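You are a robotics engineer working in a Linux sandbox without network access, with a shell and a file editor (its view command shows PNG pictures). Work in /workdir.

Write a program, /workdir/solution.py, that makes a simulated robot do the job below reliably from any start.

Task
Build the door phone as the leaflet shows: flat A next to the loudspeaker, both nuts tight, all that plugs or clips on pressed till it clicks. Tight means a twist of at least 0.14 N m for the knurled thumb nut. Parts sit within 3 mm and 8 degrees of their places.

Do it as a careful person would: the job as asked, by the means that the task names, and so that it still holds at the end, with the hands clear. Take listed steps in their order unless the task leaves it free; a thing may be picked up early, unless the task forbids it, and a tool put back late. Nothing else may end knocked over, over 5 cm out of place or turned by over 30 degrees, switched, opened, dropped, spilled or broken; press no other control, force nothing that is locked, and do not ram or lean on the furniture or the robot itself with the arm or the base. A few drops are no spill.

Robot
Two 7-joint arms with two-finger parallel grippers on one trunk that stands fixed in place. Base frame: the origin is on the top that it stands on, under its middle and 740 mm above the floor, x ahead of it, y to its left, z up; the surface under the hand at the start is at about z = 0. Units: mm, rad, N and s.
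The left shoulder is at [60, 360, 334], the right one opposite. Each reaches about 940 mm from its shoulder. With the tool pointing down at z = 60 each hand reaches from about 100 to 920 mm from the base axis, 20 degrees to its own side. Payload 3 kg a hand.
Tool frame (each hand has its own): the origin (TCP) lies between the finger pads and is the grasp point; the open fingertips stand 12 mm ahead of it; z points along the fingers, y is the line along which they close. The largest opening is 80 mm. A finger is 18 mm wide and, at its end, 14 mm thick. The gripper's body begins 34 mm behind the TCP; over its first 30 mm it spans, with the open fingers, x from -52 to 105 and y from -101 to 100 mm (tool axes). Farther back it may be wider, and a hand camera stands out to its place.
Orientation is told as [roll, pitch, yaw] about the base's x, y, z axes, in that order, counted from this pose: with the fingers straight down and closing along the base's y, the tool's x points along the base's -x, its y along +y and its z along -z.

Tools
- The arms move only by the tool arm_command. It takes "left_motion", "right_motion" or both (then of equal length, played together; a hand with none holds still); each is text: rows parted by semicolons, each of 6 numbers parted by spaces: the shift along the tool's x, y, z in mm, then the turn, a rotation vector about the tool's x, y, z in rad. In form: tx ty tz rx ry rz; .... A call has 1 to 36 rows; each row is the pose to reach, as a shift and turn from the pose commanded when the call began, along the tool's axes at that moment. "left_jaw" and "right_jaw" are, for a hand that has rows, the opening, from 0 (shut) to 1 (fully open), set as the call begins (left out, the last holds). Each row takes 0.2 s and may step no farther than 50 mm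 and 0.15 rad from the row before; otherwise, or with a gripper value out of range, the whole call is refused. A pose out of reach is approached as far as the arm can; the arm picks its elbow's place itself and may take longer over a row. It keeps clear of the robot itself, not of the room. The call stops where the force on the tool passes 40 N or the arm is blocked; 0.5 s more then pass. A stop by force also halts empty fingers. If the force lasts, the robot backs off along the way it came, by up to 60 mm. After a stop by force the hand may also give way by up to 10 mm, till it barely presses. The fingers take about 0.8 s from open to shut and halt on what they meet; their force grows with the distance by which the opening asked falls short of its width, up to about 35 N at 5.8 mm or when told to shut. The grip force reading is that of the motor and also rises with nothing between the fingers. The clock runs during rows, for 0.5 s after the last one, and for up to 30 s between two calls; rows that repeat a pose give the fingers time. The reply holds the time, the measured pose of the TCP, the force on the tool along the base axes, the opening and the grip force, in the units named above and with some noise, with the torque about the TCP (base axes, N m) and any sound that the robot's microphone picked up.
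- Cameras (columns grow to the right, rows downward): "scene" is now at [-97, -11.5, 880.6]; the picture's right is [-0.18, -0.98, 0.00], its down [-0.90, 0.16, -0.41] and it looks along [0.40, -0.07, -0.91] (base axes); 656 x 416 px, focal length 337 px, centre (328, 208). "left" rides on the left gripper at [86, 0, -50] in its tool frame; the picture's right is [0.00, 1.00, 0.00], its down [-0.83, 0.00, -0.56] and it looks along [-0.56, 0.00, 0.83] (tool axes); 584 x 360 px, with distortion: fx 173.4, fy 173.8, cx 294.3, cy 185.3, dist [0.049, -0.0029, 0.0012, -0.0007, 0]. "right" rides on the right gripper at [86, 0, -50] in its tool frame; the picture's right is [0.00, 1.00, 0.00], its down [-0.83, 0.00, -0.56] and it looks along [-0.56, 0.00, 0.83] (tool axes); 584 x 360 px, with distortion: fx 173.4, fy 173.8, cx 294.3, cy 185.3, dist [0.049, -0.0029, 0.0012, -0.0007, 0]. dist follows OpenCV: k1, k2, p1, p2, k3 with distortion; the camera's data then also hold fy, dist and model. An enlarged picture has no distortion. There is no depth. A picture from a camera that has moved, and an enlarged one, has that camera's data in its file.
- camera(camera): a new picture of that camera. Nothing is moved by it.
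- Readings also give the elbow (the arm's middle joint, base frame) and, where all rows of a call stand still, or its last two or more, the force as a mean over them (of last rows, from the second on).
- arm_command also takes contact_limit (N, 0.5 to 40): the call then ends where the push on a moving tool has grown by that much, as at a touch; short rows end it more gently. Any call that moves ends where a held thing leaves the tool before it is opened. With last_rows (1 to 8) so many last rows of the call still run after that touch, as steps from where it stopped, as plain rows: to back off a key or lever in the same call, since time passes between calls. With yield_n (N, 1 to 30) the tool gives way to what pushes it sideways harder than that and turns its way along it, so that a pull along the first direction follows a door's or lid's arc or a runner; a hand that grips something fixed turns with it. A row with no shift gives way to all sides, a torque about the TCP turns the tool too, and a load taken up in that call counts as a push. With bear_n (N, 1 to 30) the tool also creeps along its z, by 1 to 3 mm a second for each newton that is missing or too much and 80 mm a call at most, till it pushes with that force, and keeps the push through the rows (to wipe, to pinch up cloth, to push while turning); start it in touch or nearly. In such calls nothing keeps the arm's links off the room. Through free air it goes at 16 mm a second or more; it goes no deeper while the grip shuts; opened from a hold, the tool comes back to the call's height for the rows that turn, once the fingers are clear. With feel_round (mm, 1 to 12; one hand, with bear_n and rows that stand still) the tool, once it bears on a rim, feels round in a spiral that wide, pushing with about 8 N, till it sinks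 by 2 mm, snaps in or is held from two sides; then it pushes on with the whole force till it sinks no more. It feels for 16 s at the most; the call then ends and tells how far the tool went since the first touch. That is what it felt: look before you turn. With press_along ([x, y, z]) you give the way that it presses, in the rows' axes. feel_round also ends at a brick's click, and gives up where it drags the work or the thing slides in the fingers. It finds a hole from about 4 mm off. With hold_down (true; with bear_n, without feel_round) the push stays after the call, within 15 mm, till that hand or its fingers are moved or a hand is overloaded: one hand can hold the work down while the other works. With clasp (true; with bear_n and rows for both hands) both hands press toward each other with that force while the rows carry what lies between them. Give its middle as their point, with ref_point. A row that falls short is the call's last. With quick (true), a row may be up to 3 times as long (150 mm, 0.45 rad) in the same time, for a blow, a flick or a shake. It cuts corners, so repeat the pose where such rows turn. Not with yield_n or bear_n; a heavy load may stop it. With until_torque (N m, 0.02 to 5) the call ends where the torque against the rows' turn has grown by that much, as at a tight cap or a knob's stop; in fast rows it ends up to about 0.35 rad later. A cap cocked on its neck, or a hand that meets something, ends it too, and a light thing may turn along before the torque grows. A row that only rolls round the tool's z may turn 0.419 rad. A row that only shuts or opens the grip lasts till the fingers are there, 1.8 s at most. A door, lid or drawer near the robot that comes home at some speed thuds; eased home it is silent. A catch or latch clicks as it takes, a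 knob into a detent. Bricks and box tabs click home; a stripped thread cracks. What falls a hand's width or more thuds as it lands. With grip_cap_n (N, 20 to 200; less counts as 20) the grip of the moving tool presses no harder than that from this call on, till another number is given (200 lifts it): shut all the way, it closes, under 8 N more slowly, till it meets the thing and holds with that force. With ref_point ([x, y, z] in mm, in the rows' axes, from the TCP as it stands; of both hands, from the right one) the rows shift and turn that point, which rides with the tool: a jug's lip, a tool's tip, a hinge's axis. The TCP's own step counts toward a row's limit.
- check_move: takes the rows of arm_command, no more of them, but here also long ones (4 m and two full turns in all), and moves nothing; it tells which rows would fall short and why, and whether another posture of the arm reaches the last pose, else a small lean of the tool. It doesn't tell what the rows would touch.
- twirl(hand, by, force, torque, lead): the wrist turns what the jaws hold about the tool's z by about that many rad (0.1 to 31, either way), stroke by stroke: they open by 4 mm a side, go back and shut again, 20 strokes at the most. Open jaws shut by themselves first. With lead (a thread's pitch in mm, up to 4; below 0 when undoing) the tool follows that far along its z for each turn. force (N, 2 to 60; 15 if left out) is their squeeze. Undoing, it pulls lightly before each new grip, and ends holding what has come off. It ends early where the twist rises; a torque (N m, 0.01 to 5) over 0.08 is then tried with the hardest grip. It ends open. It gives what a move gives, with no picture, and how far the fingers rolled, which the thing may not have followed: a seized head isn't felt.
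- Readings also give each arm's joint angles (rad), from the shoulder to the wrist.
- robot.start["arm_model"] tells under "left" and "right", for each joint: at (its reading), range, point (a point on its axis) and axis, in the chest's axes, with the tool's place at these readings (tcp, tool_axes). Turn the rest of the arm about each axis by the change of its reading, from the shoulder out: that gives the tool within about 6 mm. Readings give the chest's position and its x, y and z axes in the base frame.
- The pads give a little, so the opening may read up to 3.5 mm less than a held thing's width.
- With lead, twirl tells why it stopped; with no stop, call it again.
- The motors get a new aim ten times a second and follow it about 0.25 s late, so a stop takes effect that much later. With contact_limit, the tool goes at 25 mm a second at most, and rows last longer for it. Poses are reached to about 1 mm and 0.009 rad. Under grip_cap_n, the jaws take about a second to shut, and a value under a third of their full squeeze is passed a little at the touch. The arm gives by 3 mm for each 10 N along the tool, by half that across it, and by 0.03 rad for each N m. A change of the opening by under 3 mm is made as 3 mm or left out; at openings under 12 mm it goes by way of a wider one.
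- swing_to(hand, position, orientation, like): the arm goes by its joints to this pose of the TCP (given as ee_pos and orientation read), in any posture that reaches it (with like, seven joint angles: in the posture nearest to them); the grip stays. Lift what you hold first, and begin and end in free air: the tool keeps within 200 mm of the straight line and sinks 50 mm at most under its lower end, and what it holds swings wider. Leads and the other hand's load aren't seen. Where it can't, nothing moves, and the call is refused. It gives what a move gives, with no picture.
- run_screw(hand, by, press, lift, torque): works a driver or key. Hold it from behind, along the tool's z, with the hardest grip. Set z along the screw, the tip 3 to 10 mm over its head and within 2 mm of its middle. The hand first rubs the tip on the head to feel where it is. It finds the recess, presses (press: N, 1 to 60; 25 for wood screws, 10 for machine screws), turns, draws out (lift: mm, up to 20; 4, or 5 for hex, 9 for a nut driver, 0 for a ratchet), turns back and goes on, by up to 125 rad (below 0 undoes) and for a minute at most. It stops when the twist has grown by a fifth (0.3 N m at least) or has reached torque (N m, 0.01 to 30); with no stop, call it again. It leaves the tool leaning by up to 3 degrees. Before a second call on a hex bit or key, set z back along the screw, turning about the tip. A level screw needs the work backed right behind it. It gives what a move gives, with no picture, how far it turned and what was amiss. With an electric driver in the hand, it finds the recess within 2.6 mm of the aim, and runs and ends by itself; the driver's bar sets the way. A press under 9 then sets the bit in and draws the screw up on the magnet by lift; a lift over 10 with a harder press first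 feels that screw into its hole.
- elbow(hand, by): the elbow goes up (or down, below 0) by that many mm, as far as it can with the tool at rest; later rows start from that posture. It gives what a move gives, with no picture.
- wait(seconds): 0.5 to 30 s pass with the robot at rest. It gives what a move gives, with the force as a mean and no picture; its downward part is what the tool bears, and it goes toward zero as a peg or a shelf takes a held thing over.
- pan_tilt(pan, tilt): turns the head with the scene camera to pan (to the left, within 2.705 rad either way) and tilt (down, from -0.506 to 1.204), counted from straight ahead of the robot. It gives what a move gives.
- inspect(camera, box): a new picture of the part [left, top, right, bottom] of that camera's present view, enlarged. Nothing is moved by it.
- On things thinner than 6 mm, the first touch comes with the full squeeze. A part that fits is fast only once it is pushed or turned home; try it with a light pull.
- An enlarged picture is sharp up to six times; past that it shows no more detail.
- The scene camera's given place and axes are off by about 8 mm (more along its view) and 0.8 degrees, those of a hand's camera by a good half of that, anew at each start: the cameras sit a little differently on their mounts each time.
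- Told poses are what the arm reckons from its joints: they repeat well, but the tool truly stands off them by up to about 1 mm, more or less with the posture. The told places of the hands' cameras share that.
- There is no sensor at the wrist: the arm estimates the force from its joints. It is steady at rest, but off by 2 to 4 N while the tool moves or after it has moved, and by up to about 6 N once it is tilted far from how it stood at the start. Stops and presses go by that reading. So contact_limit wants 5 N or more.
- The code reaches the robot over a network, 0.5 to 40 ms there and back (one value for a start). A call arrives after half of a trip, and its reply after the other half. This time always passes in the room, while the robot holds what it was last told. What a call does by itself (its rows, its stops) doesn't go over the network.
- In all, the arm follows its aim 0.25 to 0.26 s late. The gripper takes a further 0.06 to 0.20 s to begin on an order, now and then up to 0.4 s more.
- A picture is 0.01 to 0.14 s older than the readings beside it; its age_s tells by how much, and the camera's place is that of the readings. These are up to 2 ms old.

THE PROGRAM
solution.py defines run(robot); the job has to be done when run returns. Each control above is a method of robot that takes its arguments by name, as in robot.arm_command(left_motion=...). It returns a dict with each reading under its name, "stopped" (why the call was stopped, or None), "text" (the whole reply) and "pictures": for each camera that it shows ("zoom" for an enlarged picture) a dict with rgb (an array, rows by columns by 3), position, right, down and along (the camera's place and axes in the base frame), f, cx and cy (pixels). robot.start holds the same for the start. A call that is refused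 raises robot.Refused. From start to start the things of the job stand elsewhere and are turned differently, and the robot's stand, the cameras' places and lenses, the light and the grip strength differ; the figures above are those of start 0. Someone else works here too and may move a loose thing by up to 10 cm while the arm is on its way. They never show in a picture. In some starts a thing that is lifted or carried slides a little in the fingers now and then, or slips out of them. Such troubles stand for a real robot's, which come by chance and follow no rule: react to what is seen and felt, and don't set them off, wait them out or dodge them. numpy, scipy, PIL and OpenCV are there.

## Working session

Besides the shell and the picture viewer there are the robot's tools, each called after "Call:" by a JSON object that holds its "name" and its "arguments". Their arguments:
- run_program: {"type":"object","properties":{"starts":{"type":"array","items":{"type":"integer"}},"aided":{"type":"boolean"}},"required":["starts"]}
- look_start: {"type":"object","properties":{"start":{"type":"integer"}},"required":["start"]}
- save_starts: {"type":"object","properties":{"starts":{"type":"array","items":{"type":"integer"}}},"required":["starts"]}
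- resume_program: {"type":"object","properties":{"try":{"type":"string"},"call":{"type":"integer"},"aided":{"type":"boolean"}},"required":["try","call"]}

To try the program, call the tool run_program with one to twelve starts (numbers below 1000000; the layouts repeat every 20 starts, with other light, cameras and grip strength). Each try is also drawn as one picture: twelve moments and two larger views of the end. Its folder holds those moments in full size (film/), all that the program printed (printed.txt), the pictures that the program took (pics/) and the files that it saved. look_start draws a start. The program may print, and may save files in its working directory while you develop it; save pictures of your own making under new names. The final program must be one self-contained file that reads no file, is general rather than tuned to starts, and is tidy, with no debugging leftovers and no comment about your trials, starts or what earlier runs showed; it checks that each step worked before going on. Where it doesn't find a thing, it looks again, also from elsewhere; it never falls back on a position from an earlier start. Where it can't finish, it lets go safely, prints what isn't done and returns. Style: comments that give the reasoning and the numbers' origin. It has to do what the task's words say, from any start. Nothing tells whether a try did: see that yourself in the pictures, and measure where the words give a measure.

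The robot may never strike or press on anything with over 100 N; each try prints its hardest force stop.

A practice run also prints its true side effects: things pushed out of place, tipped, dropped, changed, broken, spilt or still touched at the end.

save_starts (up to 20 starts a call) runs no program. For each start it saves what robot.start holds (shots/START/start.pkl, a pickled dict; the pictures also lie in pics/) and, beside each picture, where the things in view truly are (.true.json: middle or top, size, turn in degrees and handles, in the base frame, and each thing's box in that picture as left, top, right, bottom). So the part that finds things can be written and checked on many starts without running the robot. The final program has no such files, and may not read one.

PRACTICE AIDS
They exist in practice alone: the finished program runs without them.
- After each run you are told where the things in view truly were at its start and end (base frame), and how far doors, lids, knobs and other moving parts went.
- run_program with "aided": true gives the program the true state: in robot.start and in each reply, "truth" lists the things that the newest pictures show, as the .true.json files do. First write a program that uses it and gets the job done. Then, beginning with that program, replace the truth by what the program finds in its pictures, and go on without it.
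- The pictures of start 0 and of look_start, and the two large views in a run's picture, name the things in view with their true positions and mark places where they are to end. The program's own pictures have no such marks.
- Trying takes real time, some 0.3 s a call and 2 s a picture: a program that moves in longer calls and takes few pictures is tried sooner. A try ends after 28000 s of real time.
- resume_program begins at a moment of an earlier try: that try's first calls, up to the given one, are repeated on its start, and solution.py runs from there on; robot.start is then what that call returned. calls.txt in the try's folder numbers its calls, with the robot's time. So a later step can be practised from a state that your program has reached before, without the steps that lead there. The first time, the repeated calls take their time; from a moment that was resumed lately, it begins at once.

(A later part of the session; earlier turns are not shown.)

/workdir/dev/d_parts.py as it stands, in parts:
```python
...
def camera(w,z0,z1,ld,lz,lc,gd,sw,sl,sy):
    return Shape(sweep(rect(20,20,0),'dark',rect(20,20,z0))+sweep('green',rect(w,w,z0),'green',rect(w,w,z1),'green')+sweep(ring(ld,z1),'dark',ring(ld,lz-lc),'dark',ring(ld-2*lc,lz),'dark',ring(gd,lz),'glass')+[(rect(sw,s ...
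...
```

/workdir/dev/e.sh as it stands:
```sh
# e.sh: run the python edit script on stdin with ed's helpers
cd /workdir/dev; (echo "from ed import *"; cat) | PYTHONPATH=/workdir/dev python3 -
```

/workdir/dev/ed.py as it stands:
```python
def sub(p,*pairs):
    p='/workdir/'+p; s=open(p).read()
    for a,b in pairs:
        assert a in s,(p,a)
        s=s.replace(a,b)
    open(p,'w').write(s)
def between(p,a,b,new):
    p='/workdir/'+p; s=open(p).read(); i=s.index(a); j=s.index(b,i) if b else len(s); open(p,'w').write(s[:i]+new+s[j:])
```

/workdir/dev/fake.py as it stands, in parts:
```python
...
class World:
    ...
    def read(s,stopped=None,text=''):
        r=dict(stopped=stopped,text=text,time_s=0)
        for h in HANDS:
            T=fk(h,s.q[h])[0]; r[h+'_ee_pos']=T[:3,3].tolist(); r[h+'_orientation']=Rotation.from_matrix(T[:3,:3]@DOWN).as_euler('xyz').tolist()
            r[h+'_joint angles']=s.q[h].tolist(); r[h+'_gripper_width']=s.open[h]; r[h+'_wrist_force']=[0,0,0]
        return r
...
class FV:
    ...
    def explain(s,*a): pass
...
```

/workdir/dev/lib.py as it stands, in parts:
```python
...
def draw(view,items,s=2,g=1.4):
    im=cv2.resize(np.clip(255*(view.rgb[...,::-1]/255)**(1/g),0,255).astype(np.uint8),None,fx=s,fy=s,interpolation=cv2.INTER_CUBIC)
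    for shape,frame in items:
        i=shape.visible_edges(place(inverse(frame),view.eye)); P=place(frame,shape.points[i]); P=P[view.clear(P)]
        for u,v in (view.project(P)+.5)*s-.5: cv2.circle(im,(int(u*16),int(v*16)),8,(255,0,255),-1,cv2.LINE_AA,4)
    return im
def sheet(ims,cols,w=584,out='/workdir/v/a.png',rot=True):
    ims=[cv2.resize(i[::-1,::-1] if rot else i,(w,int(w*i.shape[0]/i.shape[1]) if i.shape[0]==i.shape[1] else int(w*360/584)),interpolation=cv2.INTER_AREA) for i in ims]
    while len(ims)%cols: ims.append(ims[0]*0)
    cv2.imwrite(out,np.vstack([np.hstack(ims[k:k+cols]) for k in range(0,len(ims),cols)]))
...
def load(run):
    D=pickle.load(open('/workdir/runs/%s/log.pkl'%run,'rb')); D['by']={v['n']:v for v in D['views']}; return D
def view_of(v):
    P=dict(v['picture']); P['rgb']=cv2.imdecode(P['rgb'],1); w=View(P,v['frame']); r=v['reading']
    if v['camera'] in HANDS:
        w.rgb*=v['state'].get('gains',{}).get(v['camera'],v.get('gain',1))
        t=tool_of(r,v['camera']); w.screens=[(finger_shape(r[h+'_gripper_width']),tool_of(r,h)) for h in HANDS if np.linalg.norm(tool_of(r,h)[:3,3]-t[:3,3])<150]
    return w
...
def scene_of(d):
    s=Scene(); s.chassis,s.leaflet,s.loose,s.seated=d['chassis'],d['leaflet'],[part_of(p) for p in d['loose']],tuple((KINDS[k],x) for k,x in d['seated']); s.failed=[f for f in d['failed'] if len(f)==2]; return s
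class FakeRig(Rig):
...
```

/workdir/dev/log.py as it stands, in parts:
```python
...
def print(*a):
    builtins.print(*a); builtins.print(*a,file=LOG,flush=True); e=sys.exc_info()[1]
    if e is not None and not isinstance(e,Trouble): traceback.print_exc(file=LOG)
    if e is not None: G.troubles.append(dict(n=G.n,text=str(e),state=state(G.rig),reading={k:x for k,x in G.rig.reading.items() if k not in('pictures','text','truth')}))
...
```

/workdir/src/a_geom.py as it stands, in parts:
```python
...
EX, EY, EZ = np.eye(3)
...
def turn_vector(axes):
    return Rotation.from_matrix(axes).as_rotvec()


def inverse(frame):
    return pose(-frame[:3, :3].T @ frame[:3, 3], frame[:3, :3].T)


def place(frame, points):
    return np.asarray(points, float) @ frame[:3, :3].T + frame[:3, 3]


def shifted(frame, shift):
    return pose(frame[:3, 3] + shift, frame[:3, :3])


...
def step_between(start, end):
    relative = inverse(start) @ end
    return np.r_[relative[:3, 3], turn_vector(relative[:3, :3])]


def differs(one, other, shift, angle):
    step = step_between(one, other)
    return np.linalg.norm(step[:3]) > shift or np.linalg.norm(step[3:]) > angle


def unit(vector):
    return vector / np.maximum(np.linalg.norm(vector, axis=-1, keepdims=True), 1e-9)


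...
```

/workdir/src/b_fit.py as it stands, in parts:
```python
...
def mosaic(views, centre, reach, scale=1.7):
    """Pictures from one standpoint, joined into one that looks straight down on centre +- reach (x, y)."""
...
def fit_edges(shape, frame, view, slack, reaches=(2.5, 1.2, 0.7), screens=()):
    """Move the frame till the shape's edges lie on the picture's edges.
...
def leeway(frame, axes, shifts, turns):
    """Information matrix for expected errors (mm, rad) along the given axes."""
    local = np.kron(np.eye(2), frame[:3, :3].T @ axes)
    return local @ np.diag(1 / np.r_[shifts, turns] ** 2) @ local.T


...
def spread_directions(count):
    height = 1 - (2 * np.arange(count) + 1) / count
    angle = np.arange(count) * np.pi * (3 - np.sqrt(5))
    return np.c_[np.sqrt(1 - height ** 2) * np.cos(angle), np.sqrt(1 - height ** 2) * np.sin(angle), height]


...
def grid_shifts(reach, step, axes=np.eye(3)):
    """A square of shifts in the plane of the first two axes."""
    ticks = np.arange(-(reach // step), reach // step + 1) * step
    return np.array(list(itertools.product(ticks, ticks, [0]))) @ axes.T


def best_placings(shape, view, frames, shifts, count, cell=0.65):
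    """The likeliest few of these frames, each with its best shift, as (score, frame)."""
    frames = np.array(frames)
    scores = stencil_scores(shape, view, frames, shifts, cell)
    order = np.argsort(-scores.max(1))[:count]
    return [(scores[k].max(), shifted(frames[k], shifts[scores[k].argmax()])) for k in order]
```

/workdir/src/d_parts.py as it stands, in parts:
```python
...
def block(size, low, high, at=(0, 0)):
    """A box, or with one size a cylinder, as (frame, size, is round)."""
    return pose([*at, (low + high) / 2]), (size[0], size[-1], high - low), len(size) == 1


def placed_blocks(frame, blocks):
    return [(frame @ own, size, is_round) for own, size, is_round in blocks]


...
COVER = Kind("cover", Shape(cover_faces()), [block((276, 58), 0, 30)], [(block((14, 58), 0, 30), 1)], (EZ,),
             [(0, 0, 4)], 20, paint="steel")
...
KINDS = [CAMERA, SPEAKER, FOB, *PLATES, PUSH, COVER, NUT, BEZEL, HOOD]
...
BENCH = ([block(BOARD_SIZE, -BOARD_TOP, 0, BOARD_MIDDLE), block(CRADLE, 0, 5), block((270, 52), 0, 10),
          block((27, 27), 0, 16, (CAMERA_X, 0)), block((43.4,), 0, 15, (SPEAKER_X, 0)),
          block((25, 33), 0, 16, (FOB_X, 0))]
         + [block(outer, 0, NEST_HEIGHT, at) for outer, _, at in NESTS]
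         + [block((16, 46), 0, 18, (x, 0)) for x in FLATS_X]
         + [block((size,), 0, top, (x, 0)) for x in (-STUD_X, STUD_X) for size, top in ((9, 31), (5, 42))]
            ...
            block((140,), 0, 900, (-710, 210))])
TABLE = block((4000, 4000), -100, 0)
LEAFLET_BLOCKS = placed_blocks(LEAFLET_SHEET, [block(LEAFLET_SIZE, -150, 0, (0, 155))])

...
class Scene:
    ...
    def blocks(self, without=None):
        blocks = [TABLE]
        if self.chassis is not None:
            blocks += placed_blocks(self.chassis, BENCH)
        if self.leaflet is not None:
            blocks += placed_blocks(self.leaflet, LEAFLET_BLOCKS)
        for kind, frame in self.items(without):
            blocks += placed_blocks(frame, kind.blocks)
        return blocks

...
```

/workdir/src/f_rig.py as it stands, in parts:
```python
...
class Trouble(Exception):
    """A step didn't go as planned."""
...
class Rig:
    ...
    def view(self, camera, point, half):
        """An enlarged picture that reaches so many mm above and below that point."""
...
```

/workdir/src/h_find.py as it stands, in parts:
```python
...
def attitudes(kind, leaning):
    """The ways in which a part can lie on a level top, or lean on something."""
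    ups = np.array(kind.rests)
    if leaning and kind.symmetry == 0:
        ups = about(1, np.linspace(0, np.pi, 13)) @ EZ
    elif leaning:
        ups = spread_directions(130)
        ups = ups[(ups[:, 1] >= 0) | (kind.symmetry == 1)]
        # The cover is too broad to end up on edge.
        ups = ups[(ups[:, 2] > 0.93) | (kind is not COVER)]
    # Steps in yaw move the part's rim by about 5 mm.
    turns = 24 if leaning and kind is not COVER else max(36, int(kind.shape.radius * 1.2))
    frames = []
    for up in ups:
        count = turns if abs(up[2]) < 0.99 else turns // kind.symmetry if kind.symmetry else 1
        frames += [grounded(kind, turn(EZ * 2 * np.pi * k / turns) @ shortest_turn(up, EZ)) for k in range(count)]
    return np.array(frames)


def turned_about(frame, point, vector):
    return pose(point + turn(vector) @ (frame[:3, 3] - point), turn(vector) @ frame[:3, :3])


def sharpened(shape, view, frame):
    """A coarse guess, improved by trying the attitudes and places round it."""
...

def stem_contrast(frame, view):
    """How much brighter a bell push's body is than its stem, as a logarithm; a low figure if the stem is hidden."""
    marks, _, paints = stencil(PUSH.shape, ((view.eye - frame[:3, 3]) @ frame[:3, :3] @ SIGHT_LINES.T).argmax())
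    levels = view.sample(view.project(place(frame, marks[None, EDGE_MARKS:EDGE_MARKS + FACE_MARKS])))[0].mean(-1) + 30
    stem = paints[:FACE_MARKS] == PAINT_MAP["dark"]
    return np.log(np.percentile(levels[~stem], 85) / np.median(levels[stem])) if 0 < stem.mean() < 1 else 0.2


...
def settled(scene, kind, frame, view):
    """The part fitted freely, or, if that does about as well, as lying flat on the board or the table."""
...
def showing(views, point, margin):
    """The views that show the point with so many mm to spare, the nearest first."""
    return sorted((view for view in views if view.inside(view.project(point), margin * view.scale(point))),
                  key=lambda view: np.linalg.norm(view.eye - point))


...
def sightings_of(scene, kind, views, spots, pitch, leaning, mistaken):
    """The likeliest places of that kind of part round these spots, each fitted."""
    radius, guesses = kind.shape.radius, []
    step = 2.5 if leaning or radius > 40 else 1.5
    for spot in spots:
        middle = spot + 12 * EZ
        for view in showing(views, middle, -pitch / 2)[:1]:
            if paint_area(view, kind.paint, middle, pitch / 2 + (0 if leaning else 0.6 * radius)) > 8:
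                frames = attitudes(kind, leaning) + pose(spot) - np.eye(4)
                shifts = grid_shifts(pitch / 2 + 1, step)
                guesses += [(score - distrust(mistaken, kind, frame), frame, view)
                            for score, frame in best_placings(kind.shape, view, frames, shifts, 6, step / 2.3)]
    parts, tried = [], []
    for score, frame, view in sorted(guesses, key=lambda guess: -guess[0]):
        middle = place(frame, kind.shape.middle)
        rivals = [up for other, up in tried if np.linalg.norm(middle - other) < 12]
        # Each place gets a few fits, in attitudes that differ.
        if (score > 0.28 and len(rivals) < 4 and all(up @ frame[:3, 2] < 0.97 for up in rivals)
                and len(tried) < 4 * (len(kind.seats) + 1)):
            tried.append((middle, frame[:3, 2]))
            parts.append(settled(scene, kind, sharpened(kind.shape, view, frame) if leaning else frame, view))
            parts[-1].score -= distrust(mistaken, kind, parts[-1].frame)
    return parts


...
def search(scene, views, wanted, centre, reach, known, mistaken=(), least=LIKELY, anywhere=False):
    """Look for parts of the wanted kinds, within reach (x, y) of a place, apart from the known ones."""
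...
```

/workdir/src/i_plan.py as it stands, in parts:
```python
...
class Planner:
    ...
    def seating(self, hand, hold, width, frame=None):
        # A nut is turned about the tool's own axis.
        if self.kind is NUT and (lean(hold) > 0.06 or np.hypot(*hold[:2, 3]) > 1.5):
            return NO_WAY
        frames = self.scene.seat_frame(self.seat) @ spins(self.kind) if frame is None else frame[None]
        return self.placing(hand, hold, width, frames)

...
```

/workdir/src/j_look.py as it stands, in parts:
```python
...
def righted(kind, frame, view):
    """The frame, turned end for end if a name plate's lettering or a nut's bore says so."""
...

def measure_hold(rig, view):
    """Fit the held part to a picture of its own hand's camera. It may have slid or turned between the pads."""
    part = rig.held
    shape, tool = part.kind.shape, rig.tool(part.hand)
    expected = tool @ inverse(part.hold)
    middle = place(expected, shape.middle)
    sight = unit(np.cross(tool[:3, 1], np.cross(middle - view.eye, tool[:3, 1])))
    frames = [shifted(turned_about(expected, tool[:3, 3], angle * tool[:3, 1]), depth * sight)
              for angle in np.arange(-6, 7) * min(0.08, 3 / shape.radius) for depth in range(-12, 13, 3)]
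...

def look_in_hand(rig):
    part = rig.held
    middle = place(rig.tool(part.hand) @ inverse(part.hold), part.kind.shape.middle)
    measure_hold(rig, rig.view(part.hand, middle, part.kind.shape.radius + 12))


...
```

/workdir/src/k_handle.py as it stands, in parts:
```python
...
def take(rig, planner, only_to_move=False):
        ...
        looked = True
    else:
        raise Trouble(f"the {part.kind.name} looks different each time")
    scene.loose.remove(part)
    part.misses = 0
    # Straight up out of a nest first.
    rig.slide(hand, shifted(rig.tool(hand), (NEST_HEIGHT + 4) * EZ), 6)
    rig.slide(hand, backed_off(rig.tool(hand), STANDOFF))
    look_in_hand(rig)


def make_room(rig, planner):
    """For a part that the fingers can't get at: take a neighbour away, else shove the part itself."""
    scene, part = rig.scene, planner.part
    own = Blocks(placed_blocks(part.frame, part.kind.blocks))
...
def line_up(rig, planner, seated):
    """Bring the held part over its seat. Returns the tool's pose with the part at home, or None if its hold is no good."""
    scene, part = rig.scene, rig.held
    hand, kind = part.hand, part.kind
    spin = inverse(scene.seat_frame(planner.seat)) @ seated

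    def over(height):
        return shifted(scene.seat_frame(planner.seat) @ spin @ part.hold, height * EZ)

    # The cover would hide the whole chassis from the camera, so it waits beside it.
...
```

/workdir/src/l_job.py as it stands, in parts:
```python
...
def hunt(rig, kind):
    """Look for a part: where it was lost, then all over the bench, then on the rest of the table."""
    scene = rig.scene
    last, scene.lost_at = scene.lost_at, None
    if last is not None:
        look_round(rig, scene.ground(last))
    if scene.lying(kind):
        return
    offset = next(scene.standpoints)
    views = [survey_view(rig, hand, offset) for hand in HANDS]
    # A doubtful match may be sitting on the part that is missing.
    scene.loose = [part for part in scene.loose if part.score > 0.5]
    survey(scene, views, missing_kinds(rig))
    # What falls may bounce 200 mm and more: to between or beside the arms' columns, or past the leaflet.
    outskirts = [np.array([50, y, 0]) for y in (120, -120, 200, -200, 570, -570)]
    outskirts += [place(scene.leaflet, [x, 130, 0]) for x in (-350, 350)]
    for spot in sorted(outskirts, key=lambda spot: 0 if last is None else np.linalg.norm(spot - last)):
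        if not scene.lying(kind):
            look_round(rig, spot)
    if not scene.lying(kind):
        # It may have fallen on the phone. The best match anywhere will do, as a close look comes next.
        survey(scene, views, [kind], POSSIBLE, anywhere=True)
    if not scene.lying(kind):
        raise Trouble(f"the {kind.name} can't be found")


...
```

```bash
cd /workdir && bash dev/e.sh <<'EOF'
sub('src/d_parts.py',('''TABLE = block((4000, 4000), -100, 0)
''','''# The table is 1200 x 800 mm, with the chassis in its middle. Round it stand a cabinet, a wall, a machine and a desk.
FURNITURE = [block((600, 2000), 0, 350, (-960, 0)), block((600, 2000), 0, 2000, (-1060, 0)),
             block((3000, 600), 0, 2000, (0, 730)), block((600, 600), 0, 150, (920, 400))]
TABLE = block((4000, 4000), -100, 0)
'''),('placed_blocks(self.chassis, BENCH)','placed_blocks(self.chassis, BENCH + FURNITURE)'))
sub('src/l_job.py',('''    # What falls may bounce 200 mm and more: to between or beside the arms' columns, or past the leaflet.
    outskirts = [np.array([50, y, 0]) for y in (120, -120, 200, -200, 570, -570)]
''','''    # What falls may bounce 200 mm and more: to between the arms' columns, or past the leaflet.
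    outskirts = [np.array([50, y, 0]) for y in (120, -120, 200, -200)]
'''))
between('src/j_look.py','def measure_hold(rig, view):','def look_in_hand(rig):','''def fits_between_pads(shape, guess, tool, view):
    """Fits of a held part that may have slid or turned in the plane of the pads."""
    middle = place(guess, shape.middle)
    sight = unit(np.cross(tool[:3, 1], np.cross(middle - view.eye, tool[:3, 1])))
    frames = [shifted(turned_about(guess, tool[:3, 3], angle * tool[:3, 1]), depth * sight)
              for angle in np.arange(-6, 7) * min(0.08, 3 / shape.radius) for depth in range(-12, 13, 3)]
    # Across the pads it can be off only by what the camera is.
    shifts = [along * np.cross(sight, tool[:3, 1]) + across * tool[:3, 1]
              for along in np.arange(-12, 12.1, 0.5) for across in (0, -0.7, 0.7, -1.4, 1.4)]
    starts = [guess] + [frame for _, frame in best_placings(shape, view, frames, np.array(shifts), 3, 0.4)]
    fits = [fit_edges(shape, start, view, leeway(start, tool[:3, :3], [2, 0.5, 2], [0.015, 0.1, 0.015]))
            for start in starts]
    unturned = leeway(guess, tool[:3, :3], [1, 0.5, 1], [0.01, 0.002, 0.01])
    return fits + [fit_edges(shape, guess, view, unturned, reaches) for reaches in ((2.5, 1.2, 0.7), (0.9, 0.7))]


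def measure_hold(rig, view):
    """Fit the held part to a picture of its own hand's camera."""
    part = rig.held
    shape, tool = part.kind.shape, rig.tool(part.hand)
    expected = tool @ inverse(part.hold)

    def merit(fit):
        """Mostly it hasn't moved, and a small turn or a shift along the sight shows only faintly."""
        step = step_between(expected, fit.frame)
        return fit.found - min(0.015 * np.linalg.norm(step[:3]), 0.05) - min(3 * np.linalg.norm(step[3:]), 0.04)

    view.explain(view.screens)
    fit = max(fits_between_pads(shape, expected, tool, view), key=merit)
    # The pads square a part, unless they have it by a shallow edge; then it may hang up to 10 degrees askew.
    for roll in (0.09, -0.09, 0.045, -0.045, 0.135, -0.135, 0.18, -0.18):
        if fit.found < 0.65:
            askew = turned_about(expected, place(tool, 8 * EZ), roll * tool[:3, 0])
            rival = max(fits_between_pads(shape, askew, tool, view), key=merit)
            fit = rival if rival.found > fit.found + 0.08 else fit
    if fit.found < 0.4:
        raise Trouble(f"the {part.kind.name} doesn't sit in the fingers as it should")
    part.frame, part.score = righted(part.kind, fit.frame, view), fit.found
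    part.hold = inverse(part.frame) @ tool
    view.screens.append((shape, part.frame))


''')
sub('src/k_handle.py',('''    look_in_hand(rig)
    if planner.seating(hand, part.hold, part.width, seated)[0] == np.inf:
        return None
''','''    look_in_hand(rig)
    # If an end of it hangs 6 mm lower than was thought, it has to be levelled and looked at again first.
    sags = differs(high, shifted(over(kind.entry + 30), aside), 20, 6 / kind.shape.radius)
    if sags or planner.seating(hand, part.hold, part.width, seated)[0] == np.inf:
        return None
'''),('''Returns the tool's pose with the part at home, or None if its hold is no good."""''','''Returns the tool's pose with the part at home, or None if that has to wait."""'''))
EOF
cat dev/ed.py | head -30; grep -n "def differs" -A6 src/a_geom.py; cd dev; cat > t33.py <<'EOF'
from lib import *
import re
# all logged holds whose score was low, refitted
for f in sorted(glob.glob('/workdir/runs/0[34][0378]_start*/log.txt')):
    run=f.split('/')[-2]; L=open(f).read().split('\n'); ns=[]
    for i,l in enumerate(L):
        m=re.match(r' *(\d+) +\d+ hold (0\.\d\d)',l)
        if m and float(m.group(2))<.65: ns.append((int(m.group(1)),m.group(2)))
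        if "doesn't sit in the fingers" in l: ns.append((int(L[i+1].split()[0]),'fail'))
    if not ns: continue
    D=load(run)
    for n,old in ns:
        v=[v for v in D['views'] if v['n']<=n][-1]
        if not v['state']['held']: continue
        w=view_of(v); rig=FakeRig(v['state'],v['reading']); p=rig.held; T=rig.tool(p.hand); h0=p.hold; t=time.time()
        try: measure_hold(rig,w)
        except Trouble: print(run,n,p.kind.name,old,'FAIL'); continue
        nm={'name plate A':'red','name plate B':'yellow','name plate C':'teal'}.get(p.kind.name,p.kind.name); c=[t for t in v['truth'] if nm in t['name']]
        tr=min(c,key=lambda t:np.linalg.norm(p.middle-t['centre'])) if c else None
        print(run,n,p.kind.name,old,'-> %.2f'%p.score,'turn',turn_vector(h0[:3,:3].T@p.hold[:3,:3]),'%.1fs'%(time.time()-t),tr and ((p.middle-tr['centre']).round(1),'tilt %d/%d'%(np.degrees(np.arccos(p.frame[2,2])),tr['tilt']),'yaw %d/%d'%(np.degrees(np.arctan2(p.frame[1,0],p.frame[0,0])),tr['yaw'])))
EOF
OPENBLAS_NUM_THREADS=1 python3 t33.py | sed 's/array//'
```

```text
def sub(p,*pairs):
    p='/workdir/'+p; s=open(p).read()
    for a,b in pairs:
        assert a in s,(p,a)
        s=s.replace(a,b)
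    open(p,'w').write(s)
def between(p,a,b,new):
    p='/workdir/'+p; s=open(p).read(); i=s.index(a); j=s.index(b,i) if b else len(s); open(p,'w').write(s[:i]+new+s[j:])
66:def differs(one, other, shift, angle):
67-    step = step_between(one, other)
68-    return np.linalg.norm(step[:3]) > shift or np.linalg.norm(step[3:]) > angle
69-
70-
71-def unit(vector):
72-    return vector / np.maximum(np.linalg.norm(vector, axis=-1, keepdims=True), 1e-9)
037_start44 597 rain hood 0.62 -> 0.81 turn [-0.   -0.01 -0.  ] 0.2s (([-0.2, -0.3, -0.8]), 'tilt 1/2', 'yaw -90/-90')
037_start46 654 rain hood 0.61 -> 0.78 turn [ 0.    0.   -0.01] 0.2s (([-0.8, -0.1, -0.7]), 'tilt 0/0', 'yaw -157/-157')
037_start46 658 rain hood 0.60 -> 0.77 turn [-0.  0. -0.] 0.2s (([-0.9, -0.7, -0.1]), 'tilt 0/1', 'yaw -90/-90')
037_start46 662 rain hood 0.60 -> 0.78 turn [-0. -0.  0.] 0.2s (([-0.6, -0.3,  0. ]), 'tilt 0/0', 'yaw -90/-90')
037_start49 581 rain hood 0.62 -> 0.81 turn [0. 0. 0.] 0.2s (([ 0.1, -0. ,  0.2]), 'tilt 0/0', 'yaw -89/-90')
037_start50 554 lens bezel 0.57 -> 0.57 turn [-0. -0.  0.] 1.0s (([-0.1,  0.8,  0.9]), 'tilt 0/0', 'yaw -74/11')
037_start50 562 lens bezel 0.56 -> 0.56 turn [-0.  0. -0.] 0.8s (([-0.2, -1.5,  0.5]), 'tilt 0/0', 'yaw 90/176')
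037_start50 584 rain hood 0.62 -> 0.79 turn [0.01 0.02 0.  ] 0.2s (([ 1.8, -0.7, -0.3]), 'tilt 1/0', 'yaw 41/42')
037_start50 589 rain hood 0.59 -> 0.76 turn [0.01 0.03 0.01] 0.2s (([ 0.4, -1.5, -0.5]), 'tilt 1/1', 'yaw -89/-90')
037_start50 593 rain hood 0.57 -> 0.62 turn [0.   0.03 0.  ] 1.4s (([-0.4, -0.9, -0. ]), 'tilt 2/1', 'yaw -90/-90')
037_start50 642 rain hood 0.56 -> 0.76 turn [ 0.   -0.01  0.01] 0.2s (([-0.4, -1.6, -0.9]), 'tilt 1/0', 'yaw -90/-91')
037_start50 645 rain hood 0.58 -> 0.74 turn [ 0.   -0.    0.01] 0.2s (([ 0.3, -1.2, -0.5]), 'tilt 0/2', 'yaw -89/-90')
037_start50 649 rain hood 0.63 -> 0.74 turn [ 0.01 -0.01  0.01] 0.2s (([ 0.1, -1.5, -0.8]), 'tilt 0/2', 'yaw -89/-90')
037_start51 596 rain hood 0.60 -> 0.80 turn [-0.  0.  0.] 0.2s (([-0.4,  0.4, -0.8]), 'tilt 0/0', 'yaw -27/-27')
037_start51 601 rain hood 0.54 -> 0.74 turn [-0.    0.02 -0.  ] 0.2s (([-0.5,  0.6, -1.2]), 'tilt 1/0', 'yaw -90/-91')
037_start51 606 rain hood 0.54 -> 0.65 turn [0.01 0.   0.  ] 1.4s (([-0.1,  0.4, -0.9]), 'tilt 0/1', 'yaw -90/-90')
037_start52 594 rain hood 0.62 -> 0.78 turn [-0.  0. -0.] 0.2s (([ 0.1,  0.2, -0.2]), 'tilt 0/0', 'yaw -93/-93')
037_start52 598 rain hood 0.62 -> 0.80 turn [-0.01  0.   -0.  ] 0.2s (([ 0.6, -0.1,  0.1]), 'tilt 0/0', 'yaw -90/-91')
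037_start52 602 rain hood 0.61 -> 0.78 turn [-0.  0. -0.] 0.2s (([ 0.3,  0.1, -0.7]), 'tilt 0/0', 'yaw -90/-90')
037_start53 623 rain hood 0.63 -> 0.82 turn [0.01 0.   0.01] 0.2s (([ 0.7, -0.2, -0.1]), 'tilt 0/1', 'yaw -89/-89')
038_start58 318 bell push 0.57 -> 0.73 turn [-0.18  0.04 -0.01] 0.6s (([ 0.4,  1.4, -1.8]), 'tilt 64/61', 'yaw 142/92')
038_start58 583 lens bezel 0.64 -> 0.64 turn [-0. -0. -0.] 0.9s (([-0.2, -0.3,  0.7]), 'tilt 0/0', 'yaw 104/-52')
038_start58 587 lens bezel 0.62 -> 0.62 turn [-0. -0. -0.] 0.8s (([-0.2, -0.6,  0.9]), 'tilt 0/0', 'yaw 105/-51')
038_start59 588 rain hood 0.45 -> 0.90 turn [-0.09  0.01 -0.  ] 0.4s (([-0.9, -0.2, -0.7]), 'tilt 0/0', 'yaw 156/156')
040_start106 91 camera module 0.61 -> 0.64 turn [-0.  0. -0.] 1.2s (([ 0.7,  0.2, -0.4]), 'tilt 0/1', 'yaw -90/-90')
040_start110 67 camera module 0.60 -> 0.58 turn [-0.  0. -0.] 1.2s (([-1.1, -0.5,  0.3]), 'tilt 46/45', 'yaw -79/10')
040_start110 552 lens bezel 0.64 -> 0.62 turn [-0. -0.  0.] 0.8s (([-1.1,  0.1,  0.6]), 'tilt 0/0', 'yaw -45/11')
043_start114 342 bell push 0.41 -> 0.54 turn [ 0.11  0.01 -0.01] 0.7s (([-0.3,  0.9, -0.4]), 'tilt 93/90', 'yaw -150/-151')
043_start114 481 cover fail -> 0.82 turn [ 0.09  0.01 -0.01] 0.5s (([-0.1,  0.7, -0.5]), 'tilt 3/3', 'yaw -87/-87')
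043_start114 483 cover 0.45 -> 0.77 turn [ 0.09  0.01 -0.01] 0.6s (([-0.5,  0.7, -0.7]), 'tilt 3/4', 'yaw -93/-94')
043_start116 548 bell push 0.64 -> 0.61 turn [-0. -0.  0.] 0.5s (([ 0.4,  0.2, -0.3]), 'tilt 0/2', 'yaw -29/-30')
043_start117 595 rain hood fail -> 0.79 turn [0.09 0.   0.  ] 0.4s (([ 0.6, -0.1,  0.2]), 'tilt 0/0', 'yaw -78/-78')
043_start117 599 rain hood fail -> 0.78 turn [0.09 0.   0.  ] 0.4s (([ 0.1,  0. , -0.8]), 'tilt 4/5', 'yaw -88/-89')
043_start117 601 rain hood fail -> 0.77 turn [0.09 0.   0.  ] 0.4s (([ 0.4, -0.4,  0.2]), 'tilt 5/5', 'yaw -88/-89')
043_start117 603 rain hood fail -> 0.77 turn [0.09 0.   0.  ] 0.4s (([ 0.2, -0.2,  0.1]), 'tilt 4/5', 'yaw -88/-89')
043_start117 606 rain hood fail -> 0.78 turn [ 0.09 -0.    0.  ] 0.4s (([ 0.4, -0.3, -0.2]), 'tilt 5/5', 'yaw -88/-89')
```

```bash
cd /workdir && bash dev/e.sh <<'EOF'
sub('src/h_find.py',('''    elif leaning:
        ups = spread_directions(130)
        ups = ups[(ups[:, 1] >= 0) | (kind.symmetry == 1)]
        # The cover is too broad to end up on edge.
        ups = ups[(ups[:, 2] > 0.93) | (kind is not COVER)]
    # Steps in yaw move the part's rim by about 5 mm.
    turns = 24 if leaning and kind is not COVER else max(36, int(kind.shape.radius * 1.2))
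''','''    elif leaning and kind is COVER:
        # The phone that it may fall on lifts an end of it by up to 20 degrees, or a side by up to 45.
        ups = unit(np.array(list(itertools.product((0, -0.25, 0.25), (0, -0.6, 0.6), [1]))))
    elif leaning:
        ups = spread_directions(130)
        ups = ups[(ups[:, 1] >= 0) | (kind.symmetry == 1)]
    # Steps in yaw move the part's rim by about 5 mm, or by 10 mm in the rough search for a leaning part.
    turns = max(24, int(kind.shape.radius * 0.6)) if leaning else max(36, int(kind.shape.radius * 1.2))
'''),('''def stem_contrast(frame, view):''','''def narrowed_down(view, frame):
    """A rough guess of the cover, improved from coarse to fine; each step moves its picture by about a cell."""
    for cell in (4, 4, 4, 2.6, 2.6, 1.3, 1.3):
        middle = place(frame, COVER.shape.middle)
        steps = np.array(list(itertools.product((0, -1, 1), repeat=4))) * cell * [0.05, 0.025, 0.008, 3]
        frames = [shifted(turned_about(frame, middle, frame[:3, :3] @ step[:3]), step[3] * unit(middle - view.eye))
                  for step in steps]
        frame = best_placings(COVER.shape, view, frames, grid_shifts(3 * cell, cell), 1, cell)[0][1]
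    return frame


def stem_contrast(frame, view):'''),
('''    step = 2.5 if leaning or radius > 40 else 1.5
''','''    rough = leaning and kind is COVER
    step = 9 if rough else 2.5 if leaning or radius > 40 else 1.5
'''),
('''            parts.append(settled(scene, kind, sharpened(kind.shape, view, frame) if leaning else frame, view))
''','''            frame = narrowed_down(view, frame) if rough else frame
            parts.append(settled(scene, kind, sharpened(kind.shape, view, frame) if leaning else frame, view))
'''))
EOF
cd dev; python3 -c "
from lib import *
for k in KINDS: print(k.name,k.shape.radius)"; cat sv.py | head -30; cat > t34.py <<'EOF'
# cover finder on the hunts of a run: t34.py RUN FROM TO
from lib import *
import lib as L
run,a,b=sys.argv[1],int(sys.argv[2]),int(sys.argv[3]); D=load(run); V=[v for v in D['views'] if a<=v['n']<=b]; ims=[]
def report(tag,sc,views,centre,reach,truth):
    t=time.time(); known=[p for p in sc.loose if p.kind is not COVER]; found=search(sc,views,[COVER],centre,reach,known,least=0.1)
    tr=[x for x in truth if 'cover' in x['name']]
    for p in found:
        print(tag,'%.2f'%p.score,p.middle.round(),'tilt %d yaw %d'%(np.degrees(np.arccos(p.frame[2,2])),np.degrees(np.arctan2(p.frame[1,0],p.frame[0,0]))),'true',tr and (tr[0]['centre'],tr[0]['tilt'],tr[0]['yaw']),'%.0fs'%(time.time()-t),flush=True)
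        w=showing(views,p.middle,-99)[0]; im=draw(w,[(COVER.shape,p.frame)],1,1.2); ims.append(cv2.resize(im,(584,360)))
    if not found: print(tag,'none',tr and (tr[0]['centre'],tr[0]['tilt'],tr[0]['yaw']))
tiles=[]
for v in V:
    sc=scene_of(v['state'])
    if v['state']['held']: continue
    if v['half']==140: report('%d round'%v['n'],sc,[view_of(v)],v['point'],(130,130),v['truth'])
    elif v['half']==130: report('%d close'%v['n'],sc,[view_of(v)],v['point'],(0,0),v['truth'])
    elif v['half']==122:
        tiles.append(v)
        if len(tiles)==6:
            m=np.mean([t['point'] for t in tiles],0)+[5,0,0]; w=mosaic([view_of(t) for t in tiles],m,(235,390))
            report('%d survey %s'%(v['n'],v['camera']),sc,[w],place(sc.chassis,[0,23,0]),(200,540),sum((t['truth'] for t in tiles),[])); tiles=[]
if ims: sheet(ims,3,520,rot=False)
EOF
OPENBLAS_NUM_THREADS=1 python3 t34.py 043_start114 462 505
```

```text
camera module 23.284329494318705
loudspeaker 19.5
fob reader 26.18731801846077
name plate A 19.345542122153102
name plate B 19.345542122153102
name plate C 19.345542122153102
bell push 14.115594213493104
cover 141.81237825027827
thumb nut 12.5
lens bezel 14.317821063276353
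rain hood 52.82163974168162
# survey mosaics from a run's log
from lib import *
def surveys(run):
    D=load(run); V=[v for v in D['views'] if v['half']==122]; out=[]
    for k in range(0,len(V)-5,6):
        T=V[k:k+6]; mid=np.mean([v['point'] for v in T],0)+[5,0,0]
        truth={}
        for v in T:
            for t in v['truth']: truth[(t['name'],tuple(np.round(t['centre'])))]=t
        out.append(dict(n=T[-1]['n'],tiles=T,mid=mid,state=T[-1]['state'],truth=list(truth.values())))
    return D,out
def mosaic_of(s): return mosaic([view_of(v) for v in s['tiles']],s['mid'],(235,390))
if __name__=='__main__':
    D,S=surveys(sys.argv[1]); ims=[np.uint8(np.clip(mosaic_of(S[int(k)]).rgb[...,::-1],0,255)) for k in sys.argv[2:]]
    cv2.imwrite('/workdir/v/a.png',np.hstack(ims)); print([s['n'] for s in S])
464 round 0.76 [409.  32.  24.] tilt 0 yaw -90 true ([408.0, 32.0, 26.0], 3, -90.0) 1s
467 close 0.72 [408.  32.  25.] tilt 0 yaw -90 true ([408.0, 32.0, 26.0], 3, -90.0) 0s
473 close 0.61 [408.  33.  25.] tilt 0 yaw -90 true ([408.0, 32.0, 26.0], 3, -90.0) 0s
475 close 0.56 [408.  33.  25.] tilt 0 yaw -90 true ([408.0, 32.0, 26.0], 3, -90.0) 1s
488 round 0.30 [249. -51.  83.] tilt 75 yaw 85 true ([292.0, 0.0, 44.0], 18, -148.0) 2sTraceback (most recent call last):
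  File "/workdir/dev/t34.py", line 22, in <module>
    report('%d survey %s'%(v['n'],v['camera']),sc,[w],place(sc.chassis,[0,23,0]),(200,540),sum((t['truth'] for t in tiles),[])); tiles=[]
    ~~~~~~^^^^^^^^^^^^^^^^^^^^^^^^^^^^^^^^^^^^^^^^^^^^^^^^^^^^^^^^^^^^^^^^^^^^^^^^^^^^^^^^^^^^^^^^^^^^^^^^^^^^^^^^^^^^^^^^^^^^^
  File "/workdir/dev/t34.py", line 6, in report
    t=time.time(); known=[p for p in sc.loose if p.kind is not COVER]; found=search(sc,views,[COVER],centre,reach,known,least=0.1)
                                                                             ~~~~~~^^^^^^^^^^^^^^^^^^^^^^^^^^^^^^^^^^^^^^^^^^^^^^^
  File "<string>", line 1780, in search
  File "<string>", line 1736, in sightings_of
  File "<string>", line 576, in best_placings
  File "<string>", line 545, in stencil_scores
  File "<string>", line 545, in <genexpr>
  File "<string>", line 534, in stencil
  File "<string>", line 503, in picked
IndexError: index -1 is out of bounds for axis 0 with size 0
```

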